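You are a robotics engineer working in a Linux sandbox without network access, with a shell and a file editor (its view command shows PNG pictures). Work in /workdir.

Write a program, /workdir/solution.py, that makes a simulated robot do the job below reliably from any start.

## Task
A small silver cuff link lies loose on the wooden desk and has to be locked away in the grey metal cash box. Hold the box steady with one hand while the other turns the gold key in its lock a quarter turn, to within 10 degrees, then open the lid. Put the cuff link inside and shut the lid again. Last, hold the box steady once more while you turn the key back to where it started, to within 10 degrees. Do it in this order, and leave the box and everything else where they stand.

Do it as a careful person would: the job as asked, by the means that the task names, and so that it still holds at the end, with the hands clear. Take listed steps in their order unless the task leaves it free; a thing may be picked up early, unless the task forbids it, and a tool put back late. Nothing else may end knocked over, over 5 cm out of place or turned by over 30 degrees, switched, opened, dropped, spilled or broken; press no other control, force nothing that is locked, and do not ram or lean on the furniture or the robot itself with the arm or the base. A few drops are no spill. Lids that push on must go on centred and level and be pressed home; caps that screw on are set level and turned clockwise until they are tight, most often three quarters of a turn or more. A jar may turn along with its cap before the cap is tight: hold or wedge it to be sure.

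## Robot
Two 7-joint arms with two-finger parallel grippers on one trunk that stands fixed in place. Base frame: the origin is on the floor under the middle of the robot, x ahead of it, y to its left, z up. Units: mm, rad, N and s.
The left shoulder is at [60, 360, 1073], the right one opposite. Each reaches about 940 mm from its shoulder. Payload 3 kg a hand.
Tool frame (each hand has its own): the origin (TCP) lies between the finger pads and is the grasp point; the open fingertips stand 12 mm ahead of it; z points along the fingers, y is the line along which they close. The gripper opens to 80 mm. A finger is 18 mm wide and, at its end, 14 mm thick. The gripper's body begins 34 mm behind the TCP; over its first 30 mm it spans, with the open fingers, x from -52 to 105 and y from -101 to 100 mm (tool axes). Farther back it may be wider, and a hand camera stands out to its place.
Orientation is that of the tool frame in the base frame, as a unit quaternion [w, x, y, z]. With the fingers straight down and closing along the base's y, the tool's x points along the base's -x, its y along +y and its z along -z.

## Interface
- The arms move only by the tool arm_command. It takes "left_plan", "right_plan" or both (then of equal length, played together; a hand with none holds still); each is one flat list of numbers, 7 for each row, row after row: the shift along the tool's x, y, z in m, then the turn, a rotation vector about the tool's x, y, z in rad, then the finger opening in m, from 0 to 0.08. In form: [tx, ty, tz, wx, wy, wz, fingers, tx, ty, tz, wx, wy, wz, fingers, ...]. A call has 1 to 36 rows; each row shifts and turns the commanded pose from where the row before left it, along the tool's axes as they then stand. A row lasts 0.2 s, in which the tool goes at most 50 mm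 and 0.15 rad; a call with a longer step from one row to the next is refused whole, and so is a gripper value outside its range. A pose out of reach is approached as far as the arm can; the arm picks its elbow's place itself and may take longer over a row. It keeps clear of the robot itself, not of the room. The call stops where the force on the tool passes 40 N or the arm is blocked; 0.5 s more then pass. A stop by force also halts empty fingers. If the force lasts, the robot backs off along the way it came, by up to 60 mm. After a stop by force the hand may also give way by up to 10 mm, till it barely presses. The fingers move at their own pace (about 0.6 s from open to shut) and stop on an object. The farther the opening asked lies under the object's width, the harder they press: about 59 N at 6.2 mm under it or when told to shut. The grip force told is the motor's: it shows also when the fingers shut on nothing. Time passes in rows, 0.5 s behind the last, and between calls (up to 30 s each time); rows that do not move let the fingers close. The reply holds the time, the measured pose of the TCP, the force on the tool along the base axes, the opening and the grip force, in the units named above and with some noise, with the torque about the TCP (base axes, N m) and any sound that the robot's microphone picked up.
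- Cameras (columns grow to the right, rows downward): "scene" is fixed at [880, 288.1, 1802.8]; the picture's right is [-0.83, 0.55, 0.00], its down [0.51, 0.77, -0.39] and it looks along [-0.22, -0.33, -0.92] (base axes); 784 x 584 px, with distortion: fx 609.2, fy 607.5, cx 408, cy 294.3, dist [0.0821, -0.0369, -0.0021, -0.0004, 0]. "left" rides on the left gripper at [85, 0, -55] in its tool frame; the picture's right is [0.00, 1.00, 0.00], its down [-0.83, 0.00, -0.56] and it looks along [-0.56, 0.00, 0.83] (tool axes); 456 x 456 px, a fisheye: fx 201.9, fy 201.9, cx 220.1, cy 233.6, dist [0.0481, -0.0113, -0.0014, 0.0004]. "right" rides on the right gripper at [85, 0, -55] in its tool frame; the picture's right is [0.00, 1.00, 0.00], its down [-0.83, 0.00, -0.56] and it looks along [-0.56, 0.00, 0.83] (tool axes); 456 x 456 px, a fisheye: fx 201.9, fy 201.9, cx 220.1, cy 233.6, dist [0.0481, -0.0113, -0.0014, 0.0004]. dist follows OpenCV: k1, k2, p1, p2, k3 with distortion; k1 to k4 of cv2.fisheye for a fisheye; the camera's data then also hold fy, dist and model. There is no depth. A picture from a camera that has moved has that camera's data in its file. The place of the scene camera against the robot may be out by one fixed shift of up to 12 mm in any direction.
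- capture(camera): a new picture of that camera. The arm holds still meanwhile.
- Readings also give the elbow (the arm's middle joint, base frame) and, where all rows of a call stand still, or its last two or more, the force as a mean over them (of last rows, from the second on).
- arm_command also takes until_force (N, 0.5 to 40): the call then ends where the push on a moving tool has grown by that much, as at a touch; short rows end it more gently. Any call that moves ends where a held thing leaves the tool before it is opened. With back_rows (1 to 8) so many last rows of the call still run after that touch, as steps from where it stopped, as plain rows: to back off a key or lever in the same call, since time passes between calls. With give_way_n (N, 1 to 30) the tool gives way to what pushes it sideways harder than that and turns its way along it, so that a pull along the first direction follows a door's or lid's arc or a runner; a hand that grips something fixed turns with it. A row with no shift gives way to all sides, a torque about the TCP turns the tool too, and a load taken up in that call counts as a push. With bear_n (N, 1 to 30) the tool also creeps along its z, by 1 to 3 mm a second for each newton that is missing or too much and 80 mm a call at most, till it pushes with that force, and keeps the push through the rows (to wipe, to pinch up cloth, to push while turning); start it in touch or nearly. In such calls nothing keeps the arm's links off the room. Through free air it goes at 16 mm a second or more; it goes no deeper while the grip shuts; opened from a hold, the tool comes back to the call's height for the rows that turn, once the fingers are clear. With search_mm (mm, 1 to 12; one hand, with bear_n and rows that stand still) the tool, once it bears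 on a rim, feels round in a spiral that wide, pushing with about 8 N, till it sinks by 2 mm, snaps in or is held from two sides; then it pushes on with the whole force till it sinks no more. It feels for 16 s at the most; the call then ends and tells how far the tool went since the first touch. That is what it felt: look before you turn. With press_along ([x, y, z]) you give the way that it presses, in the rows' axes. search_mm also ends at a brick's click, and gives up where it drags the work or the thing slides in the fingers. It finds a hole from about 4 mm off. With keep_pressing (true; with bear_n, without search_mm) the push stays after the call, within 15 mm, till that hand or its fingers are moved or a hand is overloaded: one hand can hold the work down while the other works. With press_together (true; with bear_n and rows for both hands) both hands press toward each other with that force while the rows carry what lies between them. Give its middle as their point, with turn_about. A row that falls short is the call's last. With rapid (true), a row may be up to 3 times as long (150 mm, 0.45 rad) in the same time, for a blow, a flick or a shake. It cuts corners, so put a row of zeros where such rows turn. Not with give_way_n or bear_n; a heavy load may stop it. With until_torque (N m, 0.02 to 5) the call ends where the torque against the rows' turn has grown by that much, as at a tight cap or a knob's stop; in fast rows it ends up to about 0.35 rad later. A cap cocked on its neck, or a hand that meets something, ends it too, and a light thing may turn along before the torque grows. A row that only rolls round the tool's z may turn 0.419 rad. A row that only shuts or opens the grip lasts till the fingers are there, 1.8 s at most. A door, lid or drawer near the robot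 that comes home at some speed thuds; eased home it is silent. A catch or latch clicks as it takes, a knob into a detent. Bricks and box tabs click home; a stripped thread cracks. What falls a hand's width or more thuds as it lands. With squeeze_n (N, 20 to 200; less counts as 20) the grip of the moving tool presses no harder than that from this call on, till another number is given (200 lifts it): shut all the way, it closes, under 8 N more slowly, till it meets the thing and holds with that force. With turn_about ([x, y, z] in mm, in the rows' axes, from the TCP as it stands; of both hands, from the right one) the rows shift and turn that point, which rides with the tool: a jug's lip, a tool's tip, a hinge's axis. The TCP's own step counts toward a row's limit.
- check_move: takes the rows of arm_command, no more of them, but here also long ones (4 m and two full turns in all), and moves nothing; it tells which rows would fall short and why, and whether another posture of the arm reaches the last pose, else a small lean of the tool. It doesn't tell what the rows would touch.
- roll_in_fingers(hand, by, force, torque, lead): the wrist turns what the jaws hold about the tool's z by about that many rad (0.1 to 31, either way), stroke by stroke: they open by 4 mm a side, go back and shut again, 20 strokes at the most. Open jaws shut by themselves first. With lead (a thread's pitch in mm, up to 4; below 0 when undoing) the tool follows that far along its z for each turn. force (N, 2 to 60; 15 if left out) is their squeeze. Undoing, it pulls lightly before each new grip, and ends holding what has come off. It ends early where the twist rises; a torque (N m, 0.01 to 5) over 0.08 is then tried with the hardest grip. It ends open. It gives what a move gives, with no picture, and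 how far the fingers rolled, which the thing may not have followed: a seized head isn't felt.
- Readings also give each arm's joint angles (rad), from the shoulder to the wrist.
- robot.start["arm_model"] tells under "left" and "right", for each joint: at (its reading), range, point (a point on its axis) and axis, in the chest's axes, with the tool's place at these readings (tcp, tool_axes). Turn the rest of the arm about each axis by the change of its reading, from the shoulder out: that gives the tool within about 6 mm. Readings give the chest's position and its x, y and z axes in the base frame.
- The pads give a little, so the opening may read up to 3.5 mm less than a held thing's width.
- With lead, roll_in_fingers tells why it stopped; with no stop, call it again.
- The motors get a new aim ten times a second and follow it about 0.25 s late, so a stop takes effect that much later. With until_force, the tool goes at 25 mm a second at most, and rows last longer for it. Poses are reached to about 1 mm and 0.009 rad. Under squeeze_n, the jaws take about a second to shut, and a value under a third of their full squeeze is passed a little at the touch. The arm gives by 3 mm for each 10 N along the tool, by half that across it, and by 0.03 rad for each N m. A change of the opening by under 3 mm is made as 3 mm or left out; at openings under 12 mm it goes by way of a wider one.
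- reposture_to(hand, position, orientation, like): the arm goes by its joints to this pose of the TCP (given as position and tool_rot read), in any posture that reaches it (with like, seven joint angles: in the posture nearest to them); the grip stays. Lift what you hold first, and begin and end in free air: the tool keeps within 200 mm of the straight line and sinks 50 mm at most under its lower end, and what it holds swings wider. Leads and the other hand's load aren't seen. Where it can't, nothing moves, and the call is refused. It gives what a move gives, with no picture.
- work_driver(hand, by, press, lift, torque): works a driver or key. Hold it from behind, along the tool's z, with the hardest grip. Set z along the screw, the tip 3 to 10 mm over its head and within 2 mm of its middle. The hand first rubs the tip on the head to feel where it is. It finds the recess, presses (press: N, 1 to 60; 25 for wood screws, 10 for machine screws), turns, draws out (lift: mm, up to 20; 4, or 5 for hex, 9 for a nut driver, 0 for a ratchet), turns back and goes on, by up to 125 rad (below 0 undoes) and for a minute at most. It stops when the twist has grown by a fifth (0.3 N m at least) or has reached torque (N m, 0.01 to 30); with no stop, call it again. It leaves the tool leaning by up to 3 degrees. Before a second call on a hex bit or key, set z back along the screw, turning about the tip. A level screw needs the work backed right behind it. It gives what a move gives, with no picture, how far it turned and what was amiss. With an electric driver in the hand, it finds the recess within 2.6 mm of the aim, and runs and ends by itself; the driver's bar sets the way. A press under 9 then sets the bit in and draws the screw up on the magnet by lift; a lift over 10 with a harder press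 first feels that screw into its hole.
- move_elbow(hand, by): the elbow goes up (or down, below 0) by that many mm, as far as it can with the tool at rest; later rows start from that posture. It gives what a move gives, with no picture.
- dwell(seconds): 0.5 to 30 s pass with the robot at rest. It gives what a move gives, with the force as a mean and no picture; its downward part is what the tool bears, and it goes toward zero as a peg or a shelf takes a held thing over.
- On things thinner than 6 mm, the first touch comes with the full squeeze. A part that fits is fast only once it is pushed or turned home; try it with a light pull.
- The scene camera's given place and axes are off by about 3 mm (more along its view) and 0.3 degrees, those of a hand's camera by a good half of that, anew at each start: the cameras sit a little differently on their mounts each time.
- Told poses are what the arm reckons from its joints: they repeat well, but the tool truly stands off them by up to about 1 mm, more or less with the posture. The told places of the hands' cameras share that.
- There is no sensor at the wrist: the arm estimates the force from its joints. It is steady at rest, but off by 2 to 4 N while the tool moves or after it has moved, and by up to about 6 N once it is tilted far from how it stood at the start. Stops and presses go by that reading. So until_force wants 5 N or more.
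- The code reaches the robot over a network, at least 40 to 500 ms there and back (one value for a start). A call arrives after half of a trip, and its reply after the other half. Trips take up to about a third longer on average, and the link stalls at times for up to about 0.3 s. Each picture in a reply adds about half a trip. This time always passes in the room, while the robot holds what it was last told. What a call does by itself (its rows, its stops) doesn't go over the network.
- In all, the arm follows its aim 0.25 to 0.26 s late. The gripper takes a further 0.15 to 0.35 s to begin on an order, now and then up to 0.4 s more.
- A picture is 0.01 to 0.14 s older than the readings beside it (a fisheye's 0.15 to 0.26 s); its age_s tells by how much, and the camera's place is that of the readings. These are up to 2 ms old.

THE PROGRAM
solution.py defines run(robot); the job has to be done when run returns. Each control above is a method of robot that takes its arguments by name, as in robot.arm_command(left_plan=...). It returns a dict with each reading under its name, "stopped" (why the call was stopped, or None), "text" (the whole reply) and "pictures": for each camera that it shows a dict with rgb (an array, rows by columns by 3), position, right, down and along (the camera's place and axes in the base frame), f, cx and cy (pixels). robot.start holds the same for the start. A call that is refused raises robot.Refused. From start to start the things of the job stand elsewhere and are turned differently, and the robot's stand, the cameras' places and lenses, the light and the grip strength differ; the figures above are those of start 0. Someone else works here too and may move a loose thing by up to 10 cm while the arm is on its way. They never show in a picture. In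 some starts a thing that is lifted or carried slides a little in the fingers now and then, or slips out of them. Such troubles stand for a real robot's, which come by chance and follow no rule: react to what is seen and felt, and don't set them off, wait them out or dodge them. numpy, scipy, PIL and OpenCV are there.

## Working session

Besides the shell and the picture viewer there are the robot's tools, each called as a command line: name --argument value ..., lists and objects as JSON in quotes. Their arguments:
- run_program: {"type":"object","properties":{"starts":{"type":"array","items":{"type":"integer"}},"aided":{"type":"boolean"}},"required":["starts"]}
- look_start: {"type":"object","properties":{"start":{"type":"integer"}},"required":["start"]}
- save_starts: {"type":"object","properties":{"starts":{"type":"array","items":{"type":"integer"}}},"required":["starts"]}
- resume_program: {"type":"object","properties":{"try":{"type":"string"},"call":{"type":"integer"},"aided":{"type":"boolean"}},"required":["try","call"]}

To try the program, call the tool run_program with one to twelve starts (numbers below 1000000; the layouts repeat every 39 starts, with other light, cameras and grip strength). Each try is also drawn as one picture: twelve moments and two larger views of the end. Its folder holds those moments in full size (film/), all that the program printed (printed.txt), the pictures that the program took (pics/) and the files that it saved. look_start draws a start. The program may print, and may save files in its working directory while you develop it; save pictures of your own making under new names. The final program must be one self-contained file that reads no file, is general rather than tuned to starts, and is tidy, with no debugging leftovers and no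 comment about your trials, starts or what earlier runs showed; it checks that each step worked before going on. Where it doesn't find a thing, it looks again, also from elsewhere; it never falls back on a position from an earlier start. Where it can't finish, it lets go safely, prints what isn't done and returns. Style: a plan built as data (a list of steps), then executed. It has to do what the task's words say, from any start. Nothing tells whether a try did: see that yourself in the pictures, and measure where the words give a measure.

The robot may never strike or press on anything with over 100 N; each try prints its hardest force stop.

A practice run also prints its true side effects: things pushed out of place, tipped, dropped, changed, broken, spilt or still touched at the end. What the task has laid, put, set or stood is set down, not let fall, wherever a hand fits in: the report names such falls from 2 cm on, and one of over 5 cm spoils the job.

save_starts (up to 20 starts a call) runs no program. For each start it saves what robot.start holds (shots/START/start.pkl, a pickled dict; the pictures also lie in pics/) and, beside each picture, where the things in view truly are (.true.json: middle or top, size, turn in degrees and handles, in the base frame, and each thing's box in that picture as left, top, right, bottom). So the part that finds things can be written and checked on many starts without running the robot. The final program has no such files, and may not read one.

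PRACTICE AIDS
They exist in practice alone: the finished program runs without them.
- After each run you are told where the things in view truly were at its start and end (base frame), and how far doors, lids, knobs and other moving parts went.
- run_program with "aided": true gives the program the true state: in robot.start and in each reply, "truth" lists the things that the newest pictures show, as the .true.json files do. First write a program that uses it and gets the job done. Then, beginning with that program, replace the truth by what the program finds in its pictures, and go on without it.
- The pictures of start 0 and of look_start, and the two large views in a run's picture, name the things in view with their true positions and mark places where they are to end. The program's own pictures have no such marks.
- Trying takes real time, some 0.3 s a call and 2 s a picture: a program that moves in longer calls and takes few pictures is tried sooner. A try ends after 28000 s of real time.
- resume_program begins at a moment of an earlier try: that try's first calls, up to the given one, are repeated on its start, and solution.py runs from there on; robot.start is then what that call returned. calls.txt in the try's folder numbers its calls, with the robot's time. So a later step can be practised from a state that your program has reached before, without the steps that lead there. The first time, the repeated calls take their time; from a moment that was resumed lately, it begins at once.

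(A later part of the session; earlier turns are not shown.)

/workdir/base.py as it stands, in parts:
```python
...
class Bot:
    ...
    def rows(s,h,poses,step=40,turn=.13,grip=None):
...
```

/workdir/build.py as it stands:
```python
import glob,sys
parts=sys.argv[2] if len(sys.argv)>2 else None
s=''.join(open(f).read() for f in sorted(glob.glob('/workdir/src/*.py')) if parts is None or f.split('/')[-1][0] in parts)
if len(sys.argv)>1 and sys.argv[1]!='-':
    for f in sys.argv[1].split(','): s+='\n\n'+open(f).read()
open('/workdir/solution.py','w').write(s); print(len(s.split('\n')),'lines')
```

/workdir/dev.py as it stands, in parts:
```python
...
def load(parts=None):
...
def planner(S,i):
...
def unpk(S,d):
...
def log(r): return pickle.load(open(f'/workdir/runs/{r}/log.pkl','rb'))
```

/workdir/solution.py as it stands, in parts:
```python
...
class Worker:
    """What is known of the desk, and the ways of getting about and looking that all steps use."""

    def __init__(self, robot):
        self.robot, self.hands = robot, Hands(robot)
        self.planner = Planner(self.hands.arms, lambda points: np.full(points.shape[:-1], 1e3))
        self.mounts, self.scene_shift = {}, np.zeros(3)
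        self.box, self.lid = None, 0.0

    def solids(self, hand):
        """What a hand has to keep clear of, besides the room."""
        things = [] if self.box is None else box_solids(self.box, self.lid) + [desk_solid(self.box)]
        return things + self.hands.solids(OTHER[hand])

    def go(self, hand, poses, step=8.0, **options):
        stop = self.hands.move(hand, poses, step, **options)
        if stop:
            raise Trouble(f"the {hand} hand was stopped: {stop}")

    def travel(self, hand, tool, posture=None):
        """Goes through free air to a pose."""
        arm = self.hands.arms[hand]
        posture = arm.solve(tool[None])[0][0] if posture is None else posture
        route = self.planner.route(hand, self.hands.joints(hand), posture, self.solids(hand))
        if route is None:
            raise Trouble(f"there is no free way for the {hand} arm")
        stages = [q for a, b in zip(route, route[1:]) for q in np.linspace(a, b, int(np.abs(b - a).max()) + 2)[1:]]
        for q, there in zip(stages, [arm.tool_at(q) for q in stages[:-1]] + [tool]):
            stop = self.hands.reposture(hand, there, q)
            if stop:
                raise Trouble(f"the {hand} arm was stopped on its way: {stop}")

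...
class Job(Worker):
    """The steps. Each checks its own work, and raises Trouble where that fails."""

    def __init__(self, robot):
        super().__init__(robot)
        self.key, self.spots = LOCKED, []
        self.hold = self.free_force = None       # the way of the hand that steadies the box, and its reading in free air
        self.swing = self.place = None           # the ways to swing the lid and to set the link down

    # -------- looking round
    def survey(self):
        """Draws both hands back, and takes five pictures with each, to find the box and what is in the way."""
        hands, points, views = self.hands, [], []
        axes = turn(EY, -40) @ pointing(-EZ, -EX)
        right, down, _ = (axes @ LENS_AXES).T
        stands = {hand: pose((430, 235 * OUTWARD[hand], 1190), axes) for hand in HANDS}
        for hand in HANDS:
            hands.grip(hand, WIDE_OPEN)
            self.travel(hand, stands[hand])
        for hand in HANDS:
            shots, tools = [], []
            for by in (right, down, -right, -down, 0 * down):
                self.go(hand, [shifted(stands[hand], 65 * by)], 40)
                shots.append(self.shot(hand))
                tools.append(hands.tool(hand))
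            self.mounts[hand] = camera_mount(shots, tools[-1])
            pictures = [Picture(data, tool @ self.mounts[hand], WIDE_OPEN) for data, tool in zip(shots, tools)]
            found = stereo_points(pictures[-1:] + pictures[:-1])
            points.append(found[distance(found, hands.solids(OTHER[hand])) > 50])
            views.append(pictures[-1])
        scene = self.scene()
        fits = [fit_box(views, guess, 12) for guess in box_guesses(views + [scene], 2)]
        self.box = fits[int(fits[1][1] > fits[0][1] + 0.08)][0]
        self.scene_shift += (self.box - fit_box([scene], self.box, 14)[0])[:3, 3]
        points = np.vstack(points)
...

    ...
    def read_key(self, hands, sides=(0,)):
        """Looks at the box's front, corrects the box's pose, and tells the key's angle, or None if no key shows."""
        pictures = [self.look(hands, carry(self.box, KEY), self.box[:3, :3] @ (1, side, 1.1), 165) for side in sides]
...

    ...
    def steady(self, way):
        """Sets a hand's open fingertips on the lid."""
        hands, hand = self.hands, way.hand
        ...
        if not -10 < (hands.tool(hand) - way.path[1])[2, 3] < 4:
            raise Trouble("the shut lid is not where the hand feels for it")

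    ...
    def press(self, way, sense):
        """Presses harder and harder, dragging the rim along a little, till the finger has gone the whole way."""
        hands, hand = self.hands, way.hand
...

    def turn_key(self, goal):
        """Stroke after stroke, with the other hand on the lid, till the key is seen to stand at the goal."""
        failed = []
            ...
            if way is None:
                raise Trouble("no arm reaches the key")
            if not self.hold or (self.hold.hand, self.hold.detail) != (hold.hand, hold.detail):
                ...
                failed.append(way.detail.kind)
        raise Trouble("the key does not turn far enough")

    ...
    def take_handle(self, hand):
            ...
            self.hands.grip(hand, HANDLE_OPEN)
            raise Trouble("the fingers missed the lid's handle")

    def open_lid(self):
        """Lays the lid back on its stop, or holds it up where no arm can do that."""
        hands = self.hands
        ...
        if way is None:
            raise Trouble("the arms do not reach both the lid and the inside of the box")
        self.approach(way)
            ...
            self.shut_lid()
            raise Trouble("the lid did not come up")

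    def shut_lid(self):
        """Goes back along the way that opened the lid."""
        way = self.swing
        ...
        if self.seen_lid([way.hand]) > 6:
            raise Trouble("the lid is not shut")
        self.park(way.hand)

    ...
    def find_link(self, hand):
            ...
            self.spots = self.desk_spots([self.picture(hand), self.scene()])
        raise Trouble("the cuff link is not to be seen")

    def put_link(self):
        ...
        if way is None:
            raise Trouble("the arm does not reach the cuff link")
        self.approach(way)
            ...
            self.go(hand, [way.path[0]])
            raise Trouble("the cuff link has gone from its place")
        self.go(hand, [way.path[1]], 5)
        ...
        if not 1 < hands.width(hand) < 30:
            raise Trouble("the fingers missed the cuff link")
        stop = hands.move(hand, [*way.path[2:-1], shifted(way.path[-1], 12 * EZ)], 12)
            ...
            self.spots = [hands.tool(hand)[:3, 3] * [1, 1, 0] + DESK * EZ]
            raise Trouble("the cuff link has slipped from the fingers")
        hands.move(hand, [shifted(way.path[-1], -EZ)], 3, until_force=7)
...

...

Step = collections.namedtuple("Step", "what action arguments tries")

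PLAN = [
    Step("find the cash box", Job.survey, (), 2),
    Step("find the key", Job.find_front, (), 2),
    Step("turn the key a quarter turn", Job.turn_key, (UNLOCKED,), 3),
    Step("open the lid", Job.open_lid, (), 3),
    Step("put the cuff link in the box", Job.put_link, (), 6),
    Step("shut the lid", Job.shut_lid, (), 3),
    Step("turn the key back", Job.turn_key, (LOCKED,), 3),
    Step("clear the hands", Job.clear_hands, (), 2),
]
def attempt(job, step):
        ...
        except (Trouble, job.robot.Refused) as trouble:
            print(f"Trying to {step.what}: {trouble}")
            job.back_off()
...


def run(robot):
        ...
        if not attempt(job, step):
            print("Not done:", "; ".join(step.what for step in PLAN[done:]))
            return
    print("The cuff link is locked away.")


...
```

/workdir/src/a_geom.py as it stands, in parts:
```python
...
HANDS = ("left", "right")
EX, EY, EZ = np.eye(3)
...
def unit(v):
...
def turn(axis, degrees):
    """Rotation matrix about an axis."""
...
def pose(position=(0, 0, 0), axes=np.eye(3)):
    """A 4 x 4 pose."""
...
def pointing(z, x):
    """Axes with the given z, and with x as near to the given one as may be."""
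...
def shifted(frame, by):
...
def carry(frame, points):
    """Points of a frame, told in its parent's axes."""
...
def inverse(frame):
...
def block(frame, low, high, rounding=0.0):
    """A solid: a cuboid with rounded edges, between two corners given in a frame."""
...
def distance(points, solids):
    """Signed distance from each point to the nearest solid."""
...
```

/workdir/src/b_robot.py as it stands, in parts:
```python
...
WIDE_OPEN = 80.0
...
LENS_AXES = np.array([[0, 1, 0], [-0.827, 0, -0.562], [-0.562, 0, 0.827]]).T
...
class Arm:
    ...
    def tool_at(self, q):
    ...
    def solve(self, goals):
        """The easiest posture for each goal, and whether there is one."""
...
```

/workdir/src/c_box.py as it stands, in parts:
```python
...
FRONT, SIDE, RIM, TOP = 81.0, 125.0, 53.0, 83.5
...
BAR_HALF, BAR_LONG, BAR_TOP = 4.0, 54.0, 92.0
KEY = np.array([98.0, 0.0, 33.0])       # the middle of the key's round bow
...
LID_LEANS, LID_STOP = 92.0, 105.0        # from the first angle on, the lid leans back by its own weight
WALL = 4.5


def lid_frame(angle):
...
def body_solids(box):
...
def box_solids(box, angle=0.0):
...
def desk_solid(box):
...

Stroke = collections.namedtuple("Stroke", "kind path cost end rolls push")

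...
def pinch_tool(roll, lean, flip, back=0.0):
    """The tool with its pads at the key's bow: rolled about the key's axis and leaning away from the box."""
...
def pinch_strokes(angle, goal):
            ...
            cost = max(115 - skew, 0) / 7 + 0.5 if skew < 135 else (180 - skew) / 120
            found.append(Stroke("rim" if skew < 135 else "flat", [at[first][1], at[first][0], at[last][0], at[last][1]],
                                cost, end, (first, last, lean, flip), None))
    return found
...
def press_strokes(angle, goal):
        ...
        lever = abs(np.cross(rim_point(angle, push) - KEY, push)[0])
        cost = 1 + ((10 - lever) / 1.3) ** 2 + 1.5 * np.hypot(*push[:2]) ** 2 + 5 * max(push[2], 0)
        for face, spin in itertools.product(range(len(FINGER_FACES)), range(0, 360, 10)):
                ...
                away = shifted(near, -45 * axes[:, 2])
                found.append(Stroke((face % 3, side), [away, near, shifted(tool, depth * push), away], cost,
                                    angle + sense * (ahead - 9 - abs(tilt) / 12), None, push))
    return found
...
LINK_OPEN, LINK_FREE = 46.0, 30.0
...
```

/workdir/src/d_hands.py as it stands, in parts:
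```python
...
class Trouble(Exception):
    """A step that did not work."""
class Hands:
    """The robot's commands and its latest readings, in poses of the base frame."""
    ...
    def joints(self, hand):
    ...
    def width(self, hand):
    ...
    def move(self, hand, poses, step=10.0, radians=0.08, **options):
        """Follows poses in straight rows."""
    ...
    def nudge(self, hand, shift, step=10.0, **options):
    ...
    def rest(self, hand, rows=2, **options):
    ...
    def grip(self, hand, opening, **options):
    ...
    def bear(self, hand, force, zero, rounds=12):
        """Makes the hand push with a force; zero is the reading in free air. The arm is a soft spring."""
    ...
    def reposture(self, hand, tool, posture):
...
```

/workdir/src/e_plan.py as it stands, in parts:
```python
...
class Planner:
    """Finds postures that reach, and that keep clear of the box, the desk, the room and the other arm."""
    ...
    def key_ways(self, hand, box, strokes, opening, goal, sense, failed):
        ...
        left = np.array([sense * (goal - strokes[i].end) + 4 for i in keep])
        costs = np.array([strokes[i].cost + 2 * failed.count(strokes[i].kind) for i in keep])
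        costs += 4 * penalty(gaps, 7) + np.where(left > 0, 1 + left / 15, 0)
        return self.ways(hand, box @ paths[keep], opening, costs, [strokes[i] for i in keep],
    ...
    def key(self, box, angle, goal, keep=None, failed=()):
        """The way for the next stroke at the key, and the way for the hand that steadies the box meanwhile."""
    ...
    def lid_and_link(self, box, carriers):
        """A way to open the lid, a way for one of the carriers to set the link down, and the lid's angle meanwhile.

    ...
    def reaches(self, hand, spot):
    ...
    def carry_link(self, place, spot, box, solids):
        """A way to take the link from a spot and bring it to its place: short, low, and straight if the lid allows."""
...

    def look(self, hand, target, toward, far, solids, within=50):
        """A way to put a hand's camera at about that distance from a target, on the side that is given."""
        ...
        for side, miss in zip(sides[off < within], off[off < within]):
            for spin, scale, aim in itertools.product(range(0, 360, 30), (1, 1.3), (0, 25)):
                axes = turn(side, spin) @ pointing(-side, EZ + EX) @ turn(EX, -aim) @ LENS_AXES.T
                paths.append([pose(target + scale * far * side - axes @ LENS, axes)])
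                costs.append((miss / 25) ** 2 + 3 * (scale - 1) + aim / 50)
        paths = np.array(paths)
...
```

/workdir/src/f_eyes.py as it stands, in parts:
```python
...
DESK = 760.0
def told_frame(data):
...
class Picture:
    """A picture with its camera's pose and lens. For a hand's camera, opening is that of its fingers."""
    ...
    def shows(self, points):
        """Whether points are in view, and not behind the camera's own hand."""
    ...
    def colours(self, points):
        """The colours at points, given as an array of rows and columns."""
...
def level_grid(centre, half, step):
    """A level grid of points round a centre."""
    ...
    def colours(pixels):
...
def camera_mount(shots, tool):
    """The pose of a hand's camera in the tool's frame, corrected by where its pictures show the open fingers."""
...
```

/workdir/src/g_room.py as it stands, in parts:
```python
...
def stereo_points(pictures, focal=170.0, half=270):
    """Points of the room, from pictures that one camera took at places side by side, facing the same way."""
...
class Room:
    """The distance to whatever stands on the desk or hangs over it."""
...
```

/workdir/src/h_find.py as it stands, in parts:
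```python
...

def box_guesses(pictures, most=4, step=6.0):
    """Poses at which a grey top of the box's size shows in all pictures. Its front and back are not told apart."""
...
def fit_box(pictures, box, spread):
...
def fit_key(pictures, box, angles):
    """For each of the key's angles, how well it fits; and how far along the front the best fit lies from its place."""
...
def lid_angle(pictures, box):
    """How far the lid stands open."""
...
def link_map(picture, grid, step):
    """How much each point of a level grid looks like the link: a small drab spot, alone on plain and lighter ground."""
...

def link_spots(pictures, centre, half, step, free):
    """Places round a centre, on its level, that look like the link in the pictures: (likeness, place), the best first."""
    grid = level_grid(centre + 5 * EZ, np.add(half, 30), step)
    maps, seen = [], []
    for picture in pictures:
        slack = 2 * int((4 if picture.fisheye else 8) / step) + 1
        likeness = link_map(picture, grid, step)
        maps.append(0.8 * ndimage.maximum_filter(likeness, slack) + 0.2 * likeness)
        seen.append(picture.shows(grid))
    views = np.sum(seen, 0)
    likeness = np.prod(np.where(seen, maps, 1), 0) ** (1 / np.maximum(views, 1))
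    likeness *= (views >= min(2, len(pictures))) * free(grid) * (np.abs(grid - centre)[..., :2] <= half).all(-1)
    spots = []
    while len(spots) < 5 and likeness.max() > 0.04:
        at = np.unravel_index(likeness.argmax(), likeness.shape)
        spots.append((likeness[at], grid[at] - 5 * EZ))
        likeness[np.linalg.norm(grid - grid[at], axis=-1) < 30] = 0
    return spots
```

```bash
cd /workdir; cp -r src src_bak1; python3 - <<'E'
import re
def sub(f,a,b,n=1):
    s=open(f).read(); assert s.count(a)>=1,(f,a); open(f,'w').write(s.replace(a,b) if n==0 else s.replace(a,b,n))
# link finder
s=open('src/h_find.py').read()
s=s[:s.index('def link_spots')]+'''def link_spots(pictures, centre, half, step, free):
    """Places round a centre that look like the link: (likeness, place), the best first.

    They have to show at one place on the centre's level in several pictures, which things on other levels do not.
    """
    grid = level_grid(centre + 6 * EZ, np.add(half, 30), step)
    maps = np.array([cv2.GaussianBlur(link_map(picture, grid, step), (0, 0), 3 / step) for picture in pictures])
    maps = np.sort(maps * [picture.shows(grid) for picture in pictures], 0)[(len(pictures) - 1) // 3:]
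    likeness = maps[0] * free(grid) * (np.abs(grid - centre)[..., :2] <= half).all(-1)
    spots = []
    while len(spots) < 5 and likeness.max() > 0.02:
        at = np.unravel_index(likeness.argmax(), likeness.shape)
        gap = np.linalg.norm(grid - grid[at], axis=-1)
        spots.append((likeness[at], np.average(grid[gap < 14], 0, maps.mean(0)[gap < 14]) - 6 * EZ))
        likeness[gap < 30] = 0
    return spots
'''
open('src/h_find.py','w').write(s)
# strokes
sub('src/c_box.py','"kind path cost end rolls push"','"kinds path cost end rolls push"')
sub('src/c_box.py','''found.append(Stroke("rim" if skew < 135 else "flat", [at[first][1], at[first][0], at[last][0], at[last][1]],
                                cost, end, (first, last, lean, flip), None))''','''found.append(Stroke(["rim" if skew < 135 else "flat"], [*at[first][::-1], *at[last]], cost, end,
                                (first, last, lean, flip), None))''')
sub('src/c_box.py','((10 - lever) / 1.3) ** 2','((10 - lever) / 1.8) ** 2')
sub('src/c_box.py','''found.append(Stroke((face % 3, side), [away, near, shifted(tool, depth * push), away], cost,
                                    angle + sense * (ahead - 9 - abs(tilt) / 12), None, push))''','''kinds = [(face % 3, side), *(limit for limit in (25, 35) if ahead > limit)]
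                found.append(Stroke(kinds, [away, near, shifted(tool, depth * push), away], cost,
                                    angle + sense * (ahead - 9 - abs(tilt) / 12), None, push))''')
sub('src/e_plan.py','strokes[i].cost + 2 * failed.count(strokes[i].kind) for i in keep]','strokes[i].cost + 2 * sum(map(failed.count, strokes[i].kinds)) for i in keep]')
sub('src/e_plan.py','1 + left / 15','1 + left / 9')
sub('src/e_plan.py','''            for spin, scale, aim in itertools.product(range(0, 360, 30), (1, 1.3), (0, 25)):''','''            hidden = distance(target + np.arange(30, far, 8)[:, None] * side, solids).min() < 6
            for spin, scale, aim in itertools.product(range(0, 360, 30), (1, 1.3), (0, 25)):''')
sub('src/e_plan.py','costs.append((miss / 25) ** 2 + 3 * (scale - 1) + aim / 50)','costs.append((2 * miss / within) ** 2 + 3 * (scale - 1) + aim / 50 + 5 * hidden)')
sub('src/e_plan.py','solids, within=50):','solids, within):')
E
cat > src/i_job.py <<'E'


# ---------------------------------------------------------------- the job

LOCKED, UNLOCKED = 0.0, 90.0
OTHER = dict(zip(HANDS, HANDS[::-1]))
OUTWARD = {"left": 1, "right": -1}


class Worker:
    """What is known of the desk, and the ways of getting about and looking that all steps use."""

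    def __init__(self, robot):
        self.robot, self.hands = robot, Hands(robot)
        self.planner = Planner(self.hands.arms, lambda points: np.full(points.shape[:-1], 1e3))
        self.mounts, self.scene_shift = {}, np.zeros(3)
        self.box, self.lid = None, 0.0

    def solids(self, hand, desk=True):
        """What a hand has to keep clear of, besides the room."""
        things = [] if self.box is None else box_solids(self.box, self.lid) + [desk_solid(self.box)] * desk
        return things + self.hands.solids(OTHER[hand])

    def go(self, hand, poses, step=8.0, **options):
        stop = self.hands.move(hand, poses, step, **options)
        if stop:
            raise Trouble(f"the {hand} hand was stopped: {stop}")

    def travel(self, hand, tool, posture=None):
        """Goes through free air to a pose."""
        arm = self.hands.arms[hand]
        posture = arm.solve(tool[None])[0][0] if posture is None else posture
        route = self.planner.route(hand, self.hands.joints(hand), posture, self.solids(hand))
        if route is None:
            raise Trouble(f"there is no free way for the {hand} arm")
        stages = [q for a, b in zip(route, route[1:]) for q in np.linspace(a, b, int(np.abs(b - a).max()) + 2)[1:]]
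        for q, there in zip(stages, [arm.tool_at(q) for q in stages[:-1]] + [tool]):
            stop = self.hands.reposture(hand, there, q)
            if stop:
                raise Trouble(f"the {hand} arm was stopped on its way: {stop}")

    def approach(self, way):
        if abs(self.hands.asked[way.hand] - way.opening) > 1:
            self.hands.grip(way.hand, way.opening)
        self.travel(way.hand, way.path[0], way.postures[0])

    def park(self, *hands):
        for hand in hands:
            home = pose((400, 330 * OUTWARD[hand], 1150), pointing(-EZ, -EX))
            if np.linalg.norm(self.hands.tool(hand)[:3, 3] - home[:3, 3]) > 10:
                self.travel(hand, home)

    def shot(self, hand):
        self.hands.rest(hand, 1)
        return self.robot.capture(camera=hand)["pictures"][hand]

    def picture(self, hand):
        data = self.shot(hand)
        return Picture(data, self.hands.tool(hand) @ self.mounts[hand], self.hands.width(hand))

    def scene(self):
        data = self.robot.capture(camera="scene")["pictures"]["scene"]
        return Picture(data, shifted(told_frame(data), self.scene_shift))

    def look(self, hands, target, sides, far, within=50):
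        """Pictures of a target from about the given sides and distance, each by the hand that gets there best."""
        pictures = []
        for side in sides:
            ways = [self.planner.look(hand, target, side, far, self.solids(hand), within) for hand in hands]
            if any(ways):
                way = min(filter(None, ways), key=lambda way: way.cost)
                self.park(*(hand for hand in hands if hand != way.hand))
                self.approach(way)
                pictures.append(self.picture(way.hand))
        return pictures


class Job(Worker):
    """The steps. Each checks its own work, and raises Trouble where that fails."""

    def __init__(self, robot):
        super().__init__(robot)
        self.key, self.failed = None, []            # the key's angle if it is known; kinds of strokes that have failed
        self.hold = self.free_force = None          # the way of the hand that steadies the box; its reading in free air
        self.swing, self.holds_lid = None, False    # the way to swing the lid
        self.link, self.guesses = None, []          # where the link lies if that is known, and where it may lie
        self.place = None                           # the way to set the link down

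    # -------- looking round

    def survey(self):
        """Draws both hands back, and takes five pictures with each, to find the box and what is in the way."""
        hands, points, views = self.hands, [], []
        axes = turn(EY, -40) @ pointing(-EZ, -EX)
        right, down, _ = (axes @ LENS_AXES).T
        stands = {hand: pose((430, 235 * OUTWARD[hand], 1190), axes) for hand in HANDS}
        for hand in HANDS:
            hands.grip(hand, WIDE_OPEN)
            self.travel(hand, stands[hand])
        for hand in HANDS:
            shots, tools = [], []
            for by in (right, down, -right, -down, 0 * down):
                self.go(hand, [shifted(stands[hand], 65 * by)], 40)
                shots.append(self.shot(hand))
                tools.append(hands.tool(hand))
            self.mounts[hand] = camera_mount(shots, tools[-1])
            views.append([Picture(data, tool @ self.mounts[hand], WIDE_OPEN) for data, tool in zip(shots, tools)])
            found = stereo_points(views[-1][-1:] + views[-1][:-1])
            points.append(found[distance(found, hands.solids(OTHER[hand])) > 50])
        middles, scene = [pictures[-1] for pictures in views], self.scene()
        fits = [fit_box(middles, guess, 12) for guess in box_guesses(middles + [scene], 2)]
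        self.box = fits[int(fits[1][1] > fits[0][1] + 0.08)][0]
        if self.box[:3, 0] @ self.box[:3, 3] > 0:
            self.box = self.box @ HALF_TURN
        self.scene_shift += (self.box - fit_box([scene], self.box, 14)[0])[:3, 3]
        points = np.vstack(points)
        outline = [block(self.box, (-FRONT - 12, -SIDE, 0), (FRONT + 12, SIDE, BAR_TOP))]
        self.planner.room = Room(points[distance(points, outline) > 22])
        spots = [spot for pictures in views for spot in self.spots(pictures, np.array([750, 100, DESK]), (300, 650), 2.5)]
        self.guesses = [place for _, place in sorted(spots, key=lambda spot: -spot[0])]
        self.park(*HANDS)

    def read_key(self, hands):
        """Looks at the box's front, corrects the box's pose, and tells the key's angle, or None if no key shows."""
        sides = [self.box[:3, :3] @ (1, side, 1.1) for side in (-0.6, 0.6)]
        pictures = self.look(hands, carry(self.box, KEY), sides, 165)
        box, fit = fit_box(pictures, self.box, 9)
        if fit > 0.38:
            self.box = box
        angles = np.arange(-4, 95, 2.0)
        scores, aside = fit_key(pictures, self.box, angles)
        if scores.max() < 0.42:
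            return None
        self.box = self.box @ pose(0.7 * aside * EY)
        return float(np.clip(angles[scores.argmax()], LOCKED, UNLOCKED))

    def find_key(self):
        """Looks for the key on both long sides of the box; if it is on neither, the box is looked for anew."""
        self.release()
        for _ in range(2):
            self.key = self.read_key(HANDS)
            if self.key is not None:
                return
            self.box = self.box @ HALF_TURN
        self.park(*HANDS)
        self.survey()
        raise Trouble("no key was to be seen on the box")

    def spots(self, pictures, centre, half, step):
        def bare(points):
            return (distance(points, body_solids(self.box)) > 6) & (self.planner.room(points) > 12)

        return link_spots(pictures, centre, half, step, bare)

    def scan(self, hands, centre, far):
        """Spots round a centre that look like the link from three sides."""
        pictures = self.look(hands, centre, [EZ + 0.45 * side for side in (EY, -EX, -EY)], far, 24)
        return self.spots(pictures, centre, 0.7 * far, far / 160) if len(pictures) > 1 else []

    def find_link(self, hands=HANDS):
        """Looks closely at the likely spots; if the link is at none, looks over the desk from elsewhere for more."""
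        areas = self.guesses[:1] + [np.array([720, y, DESK]) for y in (350, 0, -300)]
        for area in [None, *areas]:
            guesses = self.guesses if area is None else [place for _, place in self.scan(hands, area, 380)]
            for guess in guesses[:3]:
                spots = self.scan(hands, guess, 190)
                if spots and spots[0][0] > 0.07:
                    self.link = spots[0][1]
                    return
        raise Trouble("the cuff link is not to be seen")

    # -------- the key

    def steady(self, way):
        """Sets a hand's open fingertips on the lid."""
        hands, hand = self.hands, way.hand
        self.approach(way)
        self.go(hand, [shifted(way.path[1], 8 * EZ)], 10)
        self.hold, self.free_force = way, hands.force(hand)
        hands.nudge(hand, -16 * EZ, 2, until_force=6)
        hands.bear(hand, -15 * EZ, self.free_force, 4)
        if not -10 < (hands.tool(hand) - way.path[1])[2, 3] < 4:
            raise Trouble("the shut lid is not where the hand feels for it")

    def release(self):
        if self.hold:
            way, self.hold = self.hold, None
            self.hands.bear(way.hand, -4 * EZ, self.free_force)
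            self.hands.nudge(way.hand, 15 * EZ, 5)
            self.hands.move(way.hand, [way.path[0]])

    def pinch(self, way):
        hands, hand = self.hands, way.hand
        first, last, lean, flip = way.detail.rolls
        hands.bear(self.hold.hand, -18 * EZ, self.free_force)
        self.go(hand, [way.path[1] @ pose(-6 * EZ)], 6)
        self.go(hand, [way.path[1]], 3)
        hands.grip(hand, 0)
        hands.rest(hand)
        if first != last:
            rolls = np.linspace(first, last, abs(last - first) // 5 + 1)[1:]
            hands.move(hand, [self.box @ pinch_tool(roll, lean, flip) for roll in rolls], 5)
        hands.grip(hand, way.opening)
        self.go(hand, [way.path[3]], 6)

    def press(self, way, sense):
        """Presses harder and harder, dragging the rim along a little, till the finger has gone the whole way."""
        hands, hand = self.hands, way.hand
        push, aim = self.box[:3, :3] @ way.detail.push, self.box[:3, :3] @ turn(EX, 15 * sense) @ way.detail.push
        hands.bear(self.hold.hand, -30 * EZ - 9 * aim * [1, 1, 0], self.free_force)
        self.go(hand, [way.path[1] @ pose(-6 * EZ)], 6)
        self.go(hand, [way.path[1], shifted(way.path[1], 2 * push)], 3)
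        zero = hands.force(hand)
        most = 37.5 + min(zero @ aim, 0)
        for _ in range(20):
            force = zero - hands.force(hand)
            if force @ aim > most - 3 or (hands.tool(hand) - way.path[2])[:3, 3] @ push > 4:
                break
            missing = aim * min(max(force @ aim, 0) + 7, most) - force
            if hands.nudge(hand, 0.38 * missing / max(1, np.linalg.norm(missing) / 9), 2.5):
                break
        hands.bear(hand, 0 * EZ, zero, 6)
        hands.nudge(hand, -3 * push, 3)
        self.go(hand, [way.path[3]], 6)

    def turn_key(self, goal):
        """Stroke after stroke, with the other hand on the lid, till the key is seen to stand at the goal."""
        for _ in range(14):
            if self.key is None:
                self.find_key()
            if abs(self.key - goal) <= 5:
                self.failed = []
                self.release()
                return self.park(*HANDS)
            before, sense = self.key, np.sign(goal - self.key)
            way, hold = self.planner.key(self.box, before, goal, self.hold, self.failed)
            if way is None:
                raise Trouble("no arm reaches the key")
            self.key, self.failed = None, self.failed + way.detail.kinds
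            if not self.hold or (self.hold.hand, self.hold.detail) != (hold.hand, hold.detail):
                self.release()
                self.park(way.hand)
                self.steady(hold)
            self.approach(way)
            if way.detail.push is None:
                self.pinch(way)
            else:
                self.press(way, sense)
            self.key = self.read_key([way.hand])
            if self.key is not None and sense * (self.key - before) >= 6:
                del self.failed[-len(way.detail.kinds):]
        raise Trouble("the key does not turn far enough")

    # -------- the lid

    def read_lid(self, hand):
        side = self.box[:3, 0] * 0.3 - unit(self.box[:3, 3] * [1, 1, 0]) + EZ
        return lid_angle(self.look([hand], carry(self.box, (-30, 0, 100)), [side], 330) + [self.scene()], self.box)

    def take_lid(self, way, at):
        """Comes in from one end of a swing's path, and takes the lid there."""
        self.go(way.hand, [at @ pose(-8 * EZ)], 6)
        self.go(way.hand, [at], 3)
        if way.detail.pinched and not 4 < self.hands.grip(way.hand, 0) < 13:
            raise Trouble("the fingers missed the lid's handle")
        self.holds_lid = True

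    def lower_lid(self):
        """Goes back along the swing from wherever the hand holds the lid, and lets go."""
        way, hands = self.swing, self.hands
        nearest = np.linalg.norm((way.path[1:-1] - hands.tool(way.hand))[:, :3, 3], axis=1).argmin()
        hands.move(way.hand, way.path[nearest + 1:0:-1], 6)
        hands.grip(way.hand, way.opening)
        self.lid, self.holds_lid = 0.0, False
        self.go(way.hand, [way.path[0]], 6)

    def open_lid(self):
        """Lays the lid back on its stop, or holds it up where no arm can do that."""
        if self.lid or self.holds_lid:
            self.shut_lid()
        carriers = [hand for hand in HANDS if self.planner.reaches(hand, self.link)]
        way, self.place, angle = self.planner.lid_and_link(self.box, carriers)
        if way is None:
            raise Trouble("the arms do not reach both the lid and the inside of the box")
        self.swing = way
        self.park(OTHER[way.hand])
        self.approach(way)
        self.take_lid(way, way.path[1])
        self.go(way.hand, way.path[2:-1])
        self.lid = angle
        if angle == LID_STOP:
            self.hands.grip(way.hand, way.opening)
            self.holds_lid = False
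            self.go(way.hand, [way.path[-1]], 4)
            self.park(OTHER[self.place.hand])
        if self.read_lid(self.place.hand) < angle - 20:
            self.lid = 0.0
            raise Trouble("the lid did not come up")

    def shut_lid(self):
        """Goes back along the way that opened the lid."""
        way = self.swing
        self.park(OTHER[way.hand])
        if self.lid == LID_STOP and not self.holds_lid:
            self.approach(way._replace(path=way.path[::-1], postures=way.postures[::-1]))
            self.take_lid(way, way.path[-2])
        if self.holds_lid:
            self.lower_lid()
        angle = self.read_lid(way.hand)
        if angle > 6:
            self.lid = LID_STOP if angle > LID_LEANS else angle
            raise Trouble("the lid is not shut")

    # -------- the cuff link

    def put_link(self):
        """Takes the link by its top, and sets it down on the box's floor."""
        hands, hand = self.hands, self.place.hand
        if self.link is None:
            self.find_link([hand])
        spot, self.link, self.guesses = self.link, None, [self.link]
        way = self.planner.carry_link(self.place, spot, self.box, self.solids(hand, desk=False))
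        if way is None:
            raise Trouble("the arm does not reach the cuff link")
        self.approach(way)
        self.go(hand, [shifted(way.path[1], 25 * EZ)], 10)
        there = self.spots([self.picture(hand)], spot, 10, 1.0)
        if not there or there[0][0] < 0.04:
            raise Trouble("the cuff link has gone from its place")
        self.go(hand, [way.path[1]], 5)
        hands.grip(hand, 0)
        hands.rest(hand)
        if not 1 < hands.width(hand) < 30:
            raise Trouble("the fingers missed the cuff link")
        stop = hands.move(hand, [*way.path[2:-1], shifted(way.path[-1], 12 * EZ)], 12)
        if stop or hands.width(hand) < 1:
            self.guesses = [hands.tool(hand)[:3, 3] * [1, 1, 0] + DESK * EZ]
            raise Trouble("the cuff link has slipped from the fingers")
        hands.move(hand, [shifted(way.path[-1], -EZ)], 3, until_force=7)
        hands.grip(hand, LINK_FREE)
        self.go(hand, [way.path[-2]])

    # -------- the end

    def back_off(self):
        """Lets go of all but a raised lid, and draws the hands back from whatever they are at."""
        self.release()
        for hand in HANDS:
            tool = self.hands.tool(hand)
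            if not (self.holds_lid and self.swing.hand == hand) and tool[2, 3] < DESK + 260:
                self.hands.grip(hand, max(self.hands.asked[hand], LINK_FREE))
                self.hands.move(hand, [tool @ pose(-45 * EZ)], 6)

    def clear_hands(self):
        if self.holds_lid:
            self.park(OTHER[self.swing.hand])
            self.lower_lid()
        self.park(*HANDS)


Step = collections.namedtuple("Step", "what action arguments tries")

CLEAR_HANDS = Step("clear the hands", Job.clear_hands, (), 2)
PLAN = [
    Step("find the cash box", Job.survey, (), 2),
    Step("find the cuff link", Job.find_link, (), 2),
    Step("find the key", Job.find_key, (), 2),
    Step("turn the key a quarter turn", Job.turn_key, (UNLOCKED,), 4),
    Step("open the lid", Job.open_lid, (), 3),
    Step("put the cuff link in the box", Job.put_link, (), 6),
    Step("shut the lid", Job.shut_lid, (), 3),
    Step("find the key again", Job.find_key, (), 2),
    Step("turn the key back", Job.turn_key, (LOCKED,), 4),
    CLEAR_HANDS,
]


def attempt(job, step):
    for tries in range(step.tries):
        try:
            if tries:
                job.back_off()
            step.action(job, *step.arguments)
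            return True
        except (Trouble, job.robot.Refused) as trouble:
            print(f"Trying to {step.what}: {trouble}")
    return False


def run(robot):
    job = Job(robot)
    for done, step in enumerate(PLAN):
        if not attempt(job, step):
            attempt(job, Step("let go", Job.back_off, (), 1))
            attempt(job, CLEAR_HANDS)
            print("Not done:", "; ".join(step.what for step in PLAN[done:]))
            return
    print("The cuff link is locked away.")
E
python3 - <<'E'
s=open('/workdir/src/c_box.py').read()
s=s.replace("WALL = 4.5\n","WALL = 4.5\nHALF_TURN = pose(axes=turn(EZ, 180))\n"); open('/workdir/src/c_box.py','w').write(s)
E
cat > log.py <<'E'
import pickle,time
def T(now): return {t['name']:t for t in now.get('truth',[])}
LOG={'pics':[],'keys':[],'lids':[],'links':[],'inside':[]}; TR={}; J=[]
def tr(job):
    TR.update(T(job.hands.now)); return TR
def tbox(job):
    b=tr(job).get('cash box'); return None if b is None else pose([*b['centre'][:2],760],turn(EZ,b['yaw']-90))
def berr(job):
    t=tbox(job)
    if t is None: return ''
    m=inverse(t)@job.box; e=(m[0,3],m[1,3],np.degrees(np.arctan2(m[1,0],m[0,0])))
    return "(%.0f,%.0f,%.0f)"%e if np.abs(e).max()>2.5 else ''
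def tv(job,n): return tr(job).get(n,{}).get('now')
def pk(P): return dict(P.__dict__,rgb=np.uint8(P.rgb))
def say(*a): print(*a,end='|')
def wrap(cls,name,after=None,before=None):
    f=getattr(cls,name)
    def g(s,*a,**k):
        if before: before(s,*a)
        r=f(s,*a,**k)
        if after: after(s,r,*a)
        return r
    setattr(cls,name,g)
def fwrap(name,after):
    f=globals()[name]
    def g(*a):
        r=f(*a); after(r,*a); return r
    globals()[name]=g
def sname(k):
    d=k.detail
    if d.push is None: return f'{k.hand[0]}P{d.rolls[0]}>{d.rolls[1]}={d.end:.0f}'
    return f'{k.hand[0]}{"EOI"[d.kinds[0][0]]}{np.degrees(np.arctan2(d.push[1],d.push[2]))%360:.0f}={d.end:.0f}'
LAST={}
for n in ('fit_key','fit_box','lid_angle'): fwrap(n,lambda r,*a,n=n:LAST.update({n:(r,a)}))
def a_key(s,r,*a):
    s.hands.rest('left',1); (scores,aside),(pics,box,_)=LAST['fit_key'][:2] if 0 else (LAST['fit_key'][0],LAST['fit_key'][1][:3]); k=tv(s,'cash box key')
    LOG['keys'].append(dict(pics=[pk(p) for p in pics],box=box,tbox=tbox(s),key=k,fit=LAST['fit_box'][0][1],score=scores.max()))
    say(f"k{r if r is None else round(r)}/{k if k is None else round(k)}"+(f" s{scores.max():.2f}" if r is None or scores.max()<.46 else '')+(berr(s) if r is not None else ''))
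def a_lid(s,r,*a):
    s.hands.rest('left',1); LOG['lids'].append(dict(pics=[pk(p) for p in LAST['lid_angle'][1][0]],box=s.box,lid=tv(s,'cash box lid'))); say(f"lid{r:.0f}/{tv(s,'cash box lid')}"+berr(s))
def lerr(s,p):
    c=tr(s).get('cuff link',{}).get('centre'); return '%.0f,%.0f'%tuple(p[:2]-(c[:2] if c else 0))
def a_spots(s,r,pics,centre,half,step):
    s.hands.rest('left',1); LOG['links'].append(dict(pics=[pk(p) for p in pics],box=s.box,centre=centre,half=half,step=step,true=tr(s).get('cuff link')))
    say(f'L{len(pics)}',*[f'{100*x[0]:.0f}@{lerr(s,x[1])}' for x in r[:1]],*[f'{100*x[0]:.0f}' for x in r[1:2]])
wrap(Job,'read_key',a_key); wrap(Job,'read_lid',a_lid); wrap(Job,'spots',a_spots)
wrap(Job,'pinch',before=lambda s,w:say(sname(w))); wrap(Job,'press',before=lambda s,w,_:say(sname(w)))
wrap(Job,'steady',before=lambda s,w:say('h'))
wrap(Job,'put_link',lambda s,r:LOG['inside'].append(dict(pic=pk(s.picture(s.place.hand)),box=s.box,true=(s.hands.rest('left',1),tr(s).get('cuff link'))[1])))
wrap(Hands,'grip',lambda s,r,h,o:o==0 and say(f'w{r:.0f}'))
_room=Room.__init__
def _ri(s,p): LOG['points']=np.float32(p); _room(s,p)
Room.__init__=_ri
wrap(Planner,'lid_and_link',lambda s,r,*a:r[0] and say(f"{r[0].hand[0]}{'H' if r[0].detail.pinched else 'T'}{r[2]:.0f} {r[1].hand[0]}"))
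wrap(Planner,'carry_link',lambda s,r,*a:r and say(f"top{r.path[:,2,3].max()-760:.0f}"))
_att=attempt
def attempt(job,step):
    try: return _att(job,step) if step.what not in SKIP else True
    finally:
        LOG['job']={k:v for k,v in job.__dict__.items() if k in ('box','mounts','scene_shift','key','lid','link')}; LOG['truth']=dict(TR)
        say(f"[{job.hands.now['t']:.0f}s]") if step.what in ('turn the key a quarter turn','shut the lid','clear the hands') else 0; pickle.dump(LOG,open('log.pkl','wb'))
SKIP=[]
E
python3 build.py log.py && python3 -c "import solution" && timeout 500 python3 t_key.py 0 4 1
```

```text
1530 lines
 0 x793 f 119 || lP-5>25l35o=25(h25) lO145t8=45(h25) lE165t8=66(h0) lE186t8=86(h0) lP-30>-20l35o=96(h25) || lP30>-30l35o=30(h25) lP25>-10l35o=-10(h25) 24s
 4 x707 f-171 || rP20>25l35o=25(h25) rO145t8=45(h25) rE165t8=66(h0) rE181t8=81(h0) rP-30>-15l35o=96(h25) || rP30>-30l35o=30(h25) rP-5>-10l25o=-10(h25) 34s
 1 x775 f -83 || rE132t13=32(h25) rE157t13=57(h25) rE177t8=77(h-25) rE187t4=88(h0) || rE160t8=80(h25) rE135t13=55(h25) rP-10>-25l15i=40(h-25) rP-5>-5l10i=-5(h-25) 18s
```

run_program --starts '[4,1,7,2]' --aided true

```text
start 4: the program crashed; ended at 530 s after 371 calls; force stops 0; side effects: none; picture: runs/027_start4/film.png
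truly, at the start (base frame, mm): cash box middle [707.0, 129.0, 787.0], turned -81.0 degrees; cash box key middle [611.0, 114.0, 793.0], turned to 0.0 degrees (shut 0.0, open 90.0); cash box lid middle [705.0, 129.0, 837.0], turned to -0.0 degrees (shut 0.0, open 105.0); cuff link middle [625.0, 313.0, 768.0], turned -122.0 degrees; hole punch lever middle [685.0, -280.0, 818.0], turned to -0.0 degrees (shut 0.0, open 16.0); hole punch middle [695.0, -280.0, 779.0], turned -90.0 degrees
truly, at the end (base frame, mm): cash box middle [707.0, 130.0, 787.0], turned -81.0 degrees; cash box key middle [611.0, 114.0, 793.0], turned to 90.0 degrees (shut 0.0, open 90.0); cash box lid middle [705.0, 130.0, 837.0], turned to -0.0 degrees (shut 0.0, open 105.0); cuff link middle [625.0, 313.0, 768.0], turned -122.0 degrees; hole punch lever middle [685.0, -280.0, 818.0], turned to -0.0 degrees (shut 0.0, open 16.0)
truly, parts that move: cash box key turns from 0 (shut) to 90 (open) degrees: 0 at the start, 0 to 90 on the way, 90 at the end; cash box lid turns from 0 (shut) to 105 (open) degrees: -0 at the start, -0 to -0 on the way, -0 at the end; hole punch lever turns from 0 (shut) to 16 (open) degrees: -0 at the start, -0 to -0 on the way, -0 at the end; buttons drawer slides from 0 (shut) to 150 (open) mm: 0 at the start, 0 to 0 on the way, 0 at the end; adding machine plus key slides from 0 (shut) to 4 (open) mm: -0 at the start, -0 to -0 on the way, -0 at the end; coins drawer slides from 0 (shut) to 150 (open) mm: 0 at the start, 0 to 0 on the way, 0 at the end; adding machine minus key slides from 0 (shut) to 4 (open) mm: -0 at the start, -0 to -0 on the way, -0 at the end; pins drawer slides from 0 (shut) to 150 (open) mm: 0 at the start, 0 to 0 on the way, 0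 at the end
L5 15@-2,-1 12|L5 17@341,50 14|L3 4@318,182 4|L3 7@1,1|L3 5@319,84 4|L3 12@529,135 8|L3 4@333,-143 4|L2 21@490,316 16|k0/0|h|rP20>25=25|w2|k18/25|rP15>30=30|w2|k28/30|h|rO148=48|k52/52|h|rE172=72|k76/78|h|rP-30>-10=96|w21|k90/90|[530s]|Traceback (most recent call last):
  File "<frozen runpy>", line 203, in _run_module_as_main
  File "<frozen runpy>", line 88, in _run_code
  File "solution.py", line 1460, in run
    if not attempt(job, step):
           ~~~~~~~^^^^^^^^^^^
  File "solution.py", line 1525, in attempt
    try: return _att(job,step) if step.what not in SKIP else True
                ~~~~^^^^^^^^^^
  File "solution.py", line 1450, in attempt
    step.action(job, *step.arguments)
    ~~~~~~~~~~~^^^^^^^^^^^^^^^^^^^^^^
  File "solution.py", line 1349, in open_lid
    way, self.place, angle = self.planner.lid_and_link(self.box, carriers)
                             ~~~~~~~~~~~~~~~~~~~~~~~~~^^^^^^^^^^^^^^^^^^^^
  File "solution.py", line 1487, in g
    r=f(s,*a,**k)
  File "solution.py", line 660, in lid_and_link
    return min(options, key=lambda option: option[0])[1:]
           ~~~^^^^^^^^^^^^^^^^^^^^^^^^^^^^^^^^^^^^^^^
ValueError: min() iterable argument is empty

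start 1: the program ran to its end; ended at 667 s after 447 calls; force stops 0; side effects: none; picture: runs/027_start1/film.png
truly, at the start (base frame, mm): cash box middle [775.0, -13.0, 786.0], turned 7.0 degrees; cash box key middle [788.0, -110.0, 793.0], turned to 0.0 degrees (shut 0.0, open 90.0); cash box lid middle [775.0, -15.0, 836.0], turned to -0.0 degrees (shut 0.0, open 105.0); cuff link middle [668.0, 479.0, 768.0], turned -55.0 degrees; hole punch lever middle [685.0, -280.0, 818.0], turned to -0.0 degrees (shut 0.0, open 16.0); hole punch middle [695.0, -280.0, 779.0], turned -90.0 degrees
truly, at the end (base frame, mm): cash box middle [780.0, -10.0, 787.0], turned 9.0 degrees; cash box key middle [795.0, -106.0, 793.0], turned to 0.0 degrees (shut 0.0, open 90.0); cash box lid middle [780.0, -12.0, 836.0], turned to -0.0 degrees (shut 0.0, open 105.0); hole punch lever middle [685.0, -280.0, 818.0], turned to -0.0 degrees (shut 0.0, open 16.0)
truly, parts that move: cash box key turns from 0 (shut) to 90 (open) degrees: 0 at the start, 0 to 90 on the way, 0 at the end; cash box lid turns from 0 (shut) to 105 (open) degrees: -0 at the start, -0 to 105 on the way, -0 at the end; hole punch lever turns from 0 (shut) to 16 (open) degrees: -0 at the start, -0 to -0 on the way, -0 at the end; adding machine plus key slides from 0 (shut) to 4 (open) mm: -0 at the start, -0 to -0 on the way, -0 at the end; adding machine minus key slides from 0 (shut) to 4 (open) mm: -0 at the start, -0 to -0 on the way, -0 at the end; adding machine times key slides from 0 (shut) to 4 (open) mm: -0 at the start, -0 to -0 on the way, -0 at the end; adding machine three key slides from 0 (shut) to 4 (open) mm: -0 at the start, -0 to -0 on the way, -0 at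 the end; adding machine clear key slides from 0 (shut) to 4 (open) mm: -0 at the start, -0 to -0 on the way, -0 at the end
L5 32@-3,-4 13|L5 10@309,-109 9|L3 26@-0,1 3|kNone/0 s0.18|k10/0|h|rO130=31|k46/47|h|rE161=61|k68/68|h|rE183=84|k90/90|[351s]|lH105 l|w8|lid96/105.0|top264|L1|Trying to put the cuff link in the box: the cuff link has gone from its place
L3 22@0,3 2|top264|L1 16@-4,-4|w16|w8|lid0/-0.0(1,-3,-1)|[485s]|k80/90|h|rP5>-20=55|w21|k66/66|rP5>-20=41|w19|k10/0|rP-10>-10=-10|w5|k0/0|[667s]|The cuff link is locked away.

start 7: the program ran to its end; ended at 554 s after 355 calls; force stops 0; side effects: none; picture: runs/027_start7/film.png
truly, at the start (base frame, mm): cash box middle [742.0, 19.0, 786.0], turned 167.0 degrees; cash box key middle [764.0, 115.0, 793.0], turned to 0.0 degrees (shut 0.0, open 90.0); cash box lid middle [742.0, 21.0, 836.0], turned to -0.0 degrees (shut 0.0, open 105.0); cuff link middle [639.0, 507.0, 768.0], turned 122.0 degrees; hole punch lever middle [685.0, -230.0, 818.0], turned to -0.0 degrees (shut 0.0, open 16.0); hole punch middle [695.0, -230.0, 779.0], turned -90.0 degrees
truly, at the end (base frame, mm): cash box middle [741.0, 15.0, 787.0], turned 168.0 degrees; cash box key middle [761.0, 111.0, 793.0], turned to 90.0 degrees (shut 0.0, open 90.0); cash box lid middle [714.0, -112.0, 894.0], turned to 105.0 degrees (shut 0.0, open 105.0); cuff link middle [741.0, 18.0, 772.0], turned 112.0 degrees; hole punch lever middle [685.0, -230.0, 818.0], turned to -0.0 degrees (shut 0.0, open 16.0)
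truly, parts that move: cash box key turns from 0 (shut) to 90 (open) degrees: 0 at the start, 0 to 90 on the way, 90 at the end; cash box lid turns from 0 (shut) to 105 (open) degrees: -0 at the start, -0 to 105 on the way, 105 at the end; hole punch lever turns from 0 (shut) to 16 (open) degrees: -0 at the start, -0 to -0 on the way, -0 at the end; adding machine plus key slides from 0 (shut) to 4 (open) mm: -0 at the start, -0 to -0 on the way, -0 at the end; adding machine minus key slides from 0 (shut) to 4 (open) mm: -0 at the start, -0 to -0 on the way, -0 at the end; adding machine times key slides from 0 (shut) to 4 (open) mm: -0 at the start, -0 to -0 on the way, -0 at the end; adding machine clear key slides from 0 (shut) to 4 (open) mm: -0 at the start, -0 to -0 on the way, -0 at the end; adding machine three key slides from 0 (shut) to 4 (open) mm: -0 at the start, -0 to -0 on the way, -0 at the end
L5 25@-2,-3 12|L5 14@243,-294 13|L3 26@-1,0|kNone/0 s0.18|k0/0|h|lP-5>30=30|w3|k30/28|lO145=45|k46/50|h|lE166=66|k72/73|h|lE197=97|k90/90|[392s]|lT105 l|lid105/105.0(4,0,-1)|top94|L1 25@1,2|w17|lid105/105.0(4,0,-1)|Trying to shut the lid: the lid is not shut
lid105/105.0(4,0,-1)|Trying to shut the lid: the lid is not shut
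lid105/105.0(4,0,-1)|Trying to shut the lid: the lid is not shut
[551s]|[554s]|Not done: shut the lid; find the key again; turn the key back; clear the hands

start 2: the program ran to its end; ended at 561 s after 359 calls; force stops 0; side effects: none; picture: runs/027_start2/film.png
truly, at the start (base frame, mm): cash box middle [848.0, -31.0, 786.0], turned -88.0 degrees; cash box key middle [750.0, -34.0, 793.0], turned to 0.0 degrees (shut 0.0, open 90.0); cash box lid middle [846.0, -31.0, 836.0], turned to -0.0 degrees (shut 0.0, open 105.0); cuff link middle [635.0, 232.0, 768.0], turned 163.0 degrees; hole punch lever middle [685.0, -280.0, 818.0], turned to -0.0 degrees (shut 0.0, open 16.0); hole punch middle [695.0, -280.0, 779.0], turned -90.0 degrees
truly, at the end (base frame, mm): cash box middle [857.0, -28.0, 787.0], turned -89.0 degrees; cash box key middle [759.0, -30.0, 793.0], turned to 90.0 degrees (shut 0.0, open 90.0); cash box lid middle [944.0, -27.0, 905.0], turned to 76.7 degrees (shut 0.0, open 105.0); cuff link middle [635.0, 232.0, 768.0], turned 163.0 degrees; hole punch lever middle [685.0, -280.0, 818.0], turned to -0.0 degrees (shut 0.0, open 16.0)
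truly, parts that move: cash box key turns from 0 (shut) to 90 (open) degrees: 0 at the start, 0 to 90 on the way, 90 at the end; cash box lid turns from 0 (shut) to 105 (open) degrees: -0 at the start, -0 to 76.7 on the way, 76.7 at the end; hole punch lever turns from 0 (shut) to 16 (open) degrees: -0 at the start, -0 to -0 on the way, -0 at the end; adding machine plus key slides from 0 (shut) to 4 (open) mm: -0 at the start, -0 to -0 on the way, -0 at the end; adding machine minus key slides from 0 (shut) to 4 (open) mm: -0 at the start, -0 to -0 on the way, -0 at the end; adding machine times key slides from 0 (shut) to 4 (open) mm: -0 at the start, -0 to -0 on the way, -0 at the end; adding machine clear key slides from 0 (shut) to 4 (open) mm: -0 at the start, -0 to -0 on the way, -0 at the end; top drawer slides from 0 (shut) to 315 (open) mm: 0 at the start, 0 to 0 on the way, 0 at the end
L5 22@-7,-3 16|L5 23@-2,-6 11|L3 11@-1,-2|k8/0|h|rP30>30=30|w2|k30/30 s0.45|h|lO145=46|k54/59|h|rE179=79|k84/85|rP-30>-20=94|w19|k88/90|[353s]|lT72 r|lid69/76.6(7,2,1)|Trying to put the cuff link in the box: the arm does not reach the cuff link
L3 10@-2,-1|Trying to put the cuff link in the box: the arm does not reach the cuff link
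L3 10@-1,-1|Trying to put the cuff link in the box: the arm does not reach the cuff link
L3 10@-2,-1|Trying to put the cuff link in the box: the arm does not reach the cuff link
L3 10@-1,-1|Trying to put the cuff link in the box: the arm does not reach the cuff link
L3 10@-1,-1|Trying to put the cuff link in the box: the arm does not reach the cuff link
[561s]|Not done: put the cuff link in the box; shut the lid; find the key again; turn the key back; clear the hands
```

```bash
cd /workdir; cat > v_l2.py <<'E'
from dev import *
import cv2
S=load(); rows=[]
for a in sys.argv[1:]:
  r,k=a.split(':'); e=log(r)['links'][int(k)]
  pics=[unpk(S,p) for p in e['pics']][:3]; c=np.array(e['centre'],float)
  if e['true'] and np.linalg.norm(c[:2]-e['true']['centre'][:2])<130: c[:2]=e['true']['centre'][:2]
  g=S.level_grid(c+[0,0,6],60,.6); row=[]
  for P in pics: row.append(np.uint8(P.colours(g).clip(0,255))*P.shows(g)[...,None])
  while len(row)<3: row.append(0*row[0])
  rows.append(np.hstack(row))
if len(rows)%2: rows.append(0*rows[0])
cv2.imwrite('v/a.png',np.vstack([np.hstack(rows[k:k+2]) for k in range(0,len(rows),2)])[...,::-1])
E
python3 v_l2.py 027_start4:3 027_start4:7 027_start1:2 027_start7:2 027_start2:2 027_start1:3
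```

```text
(no output)
```

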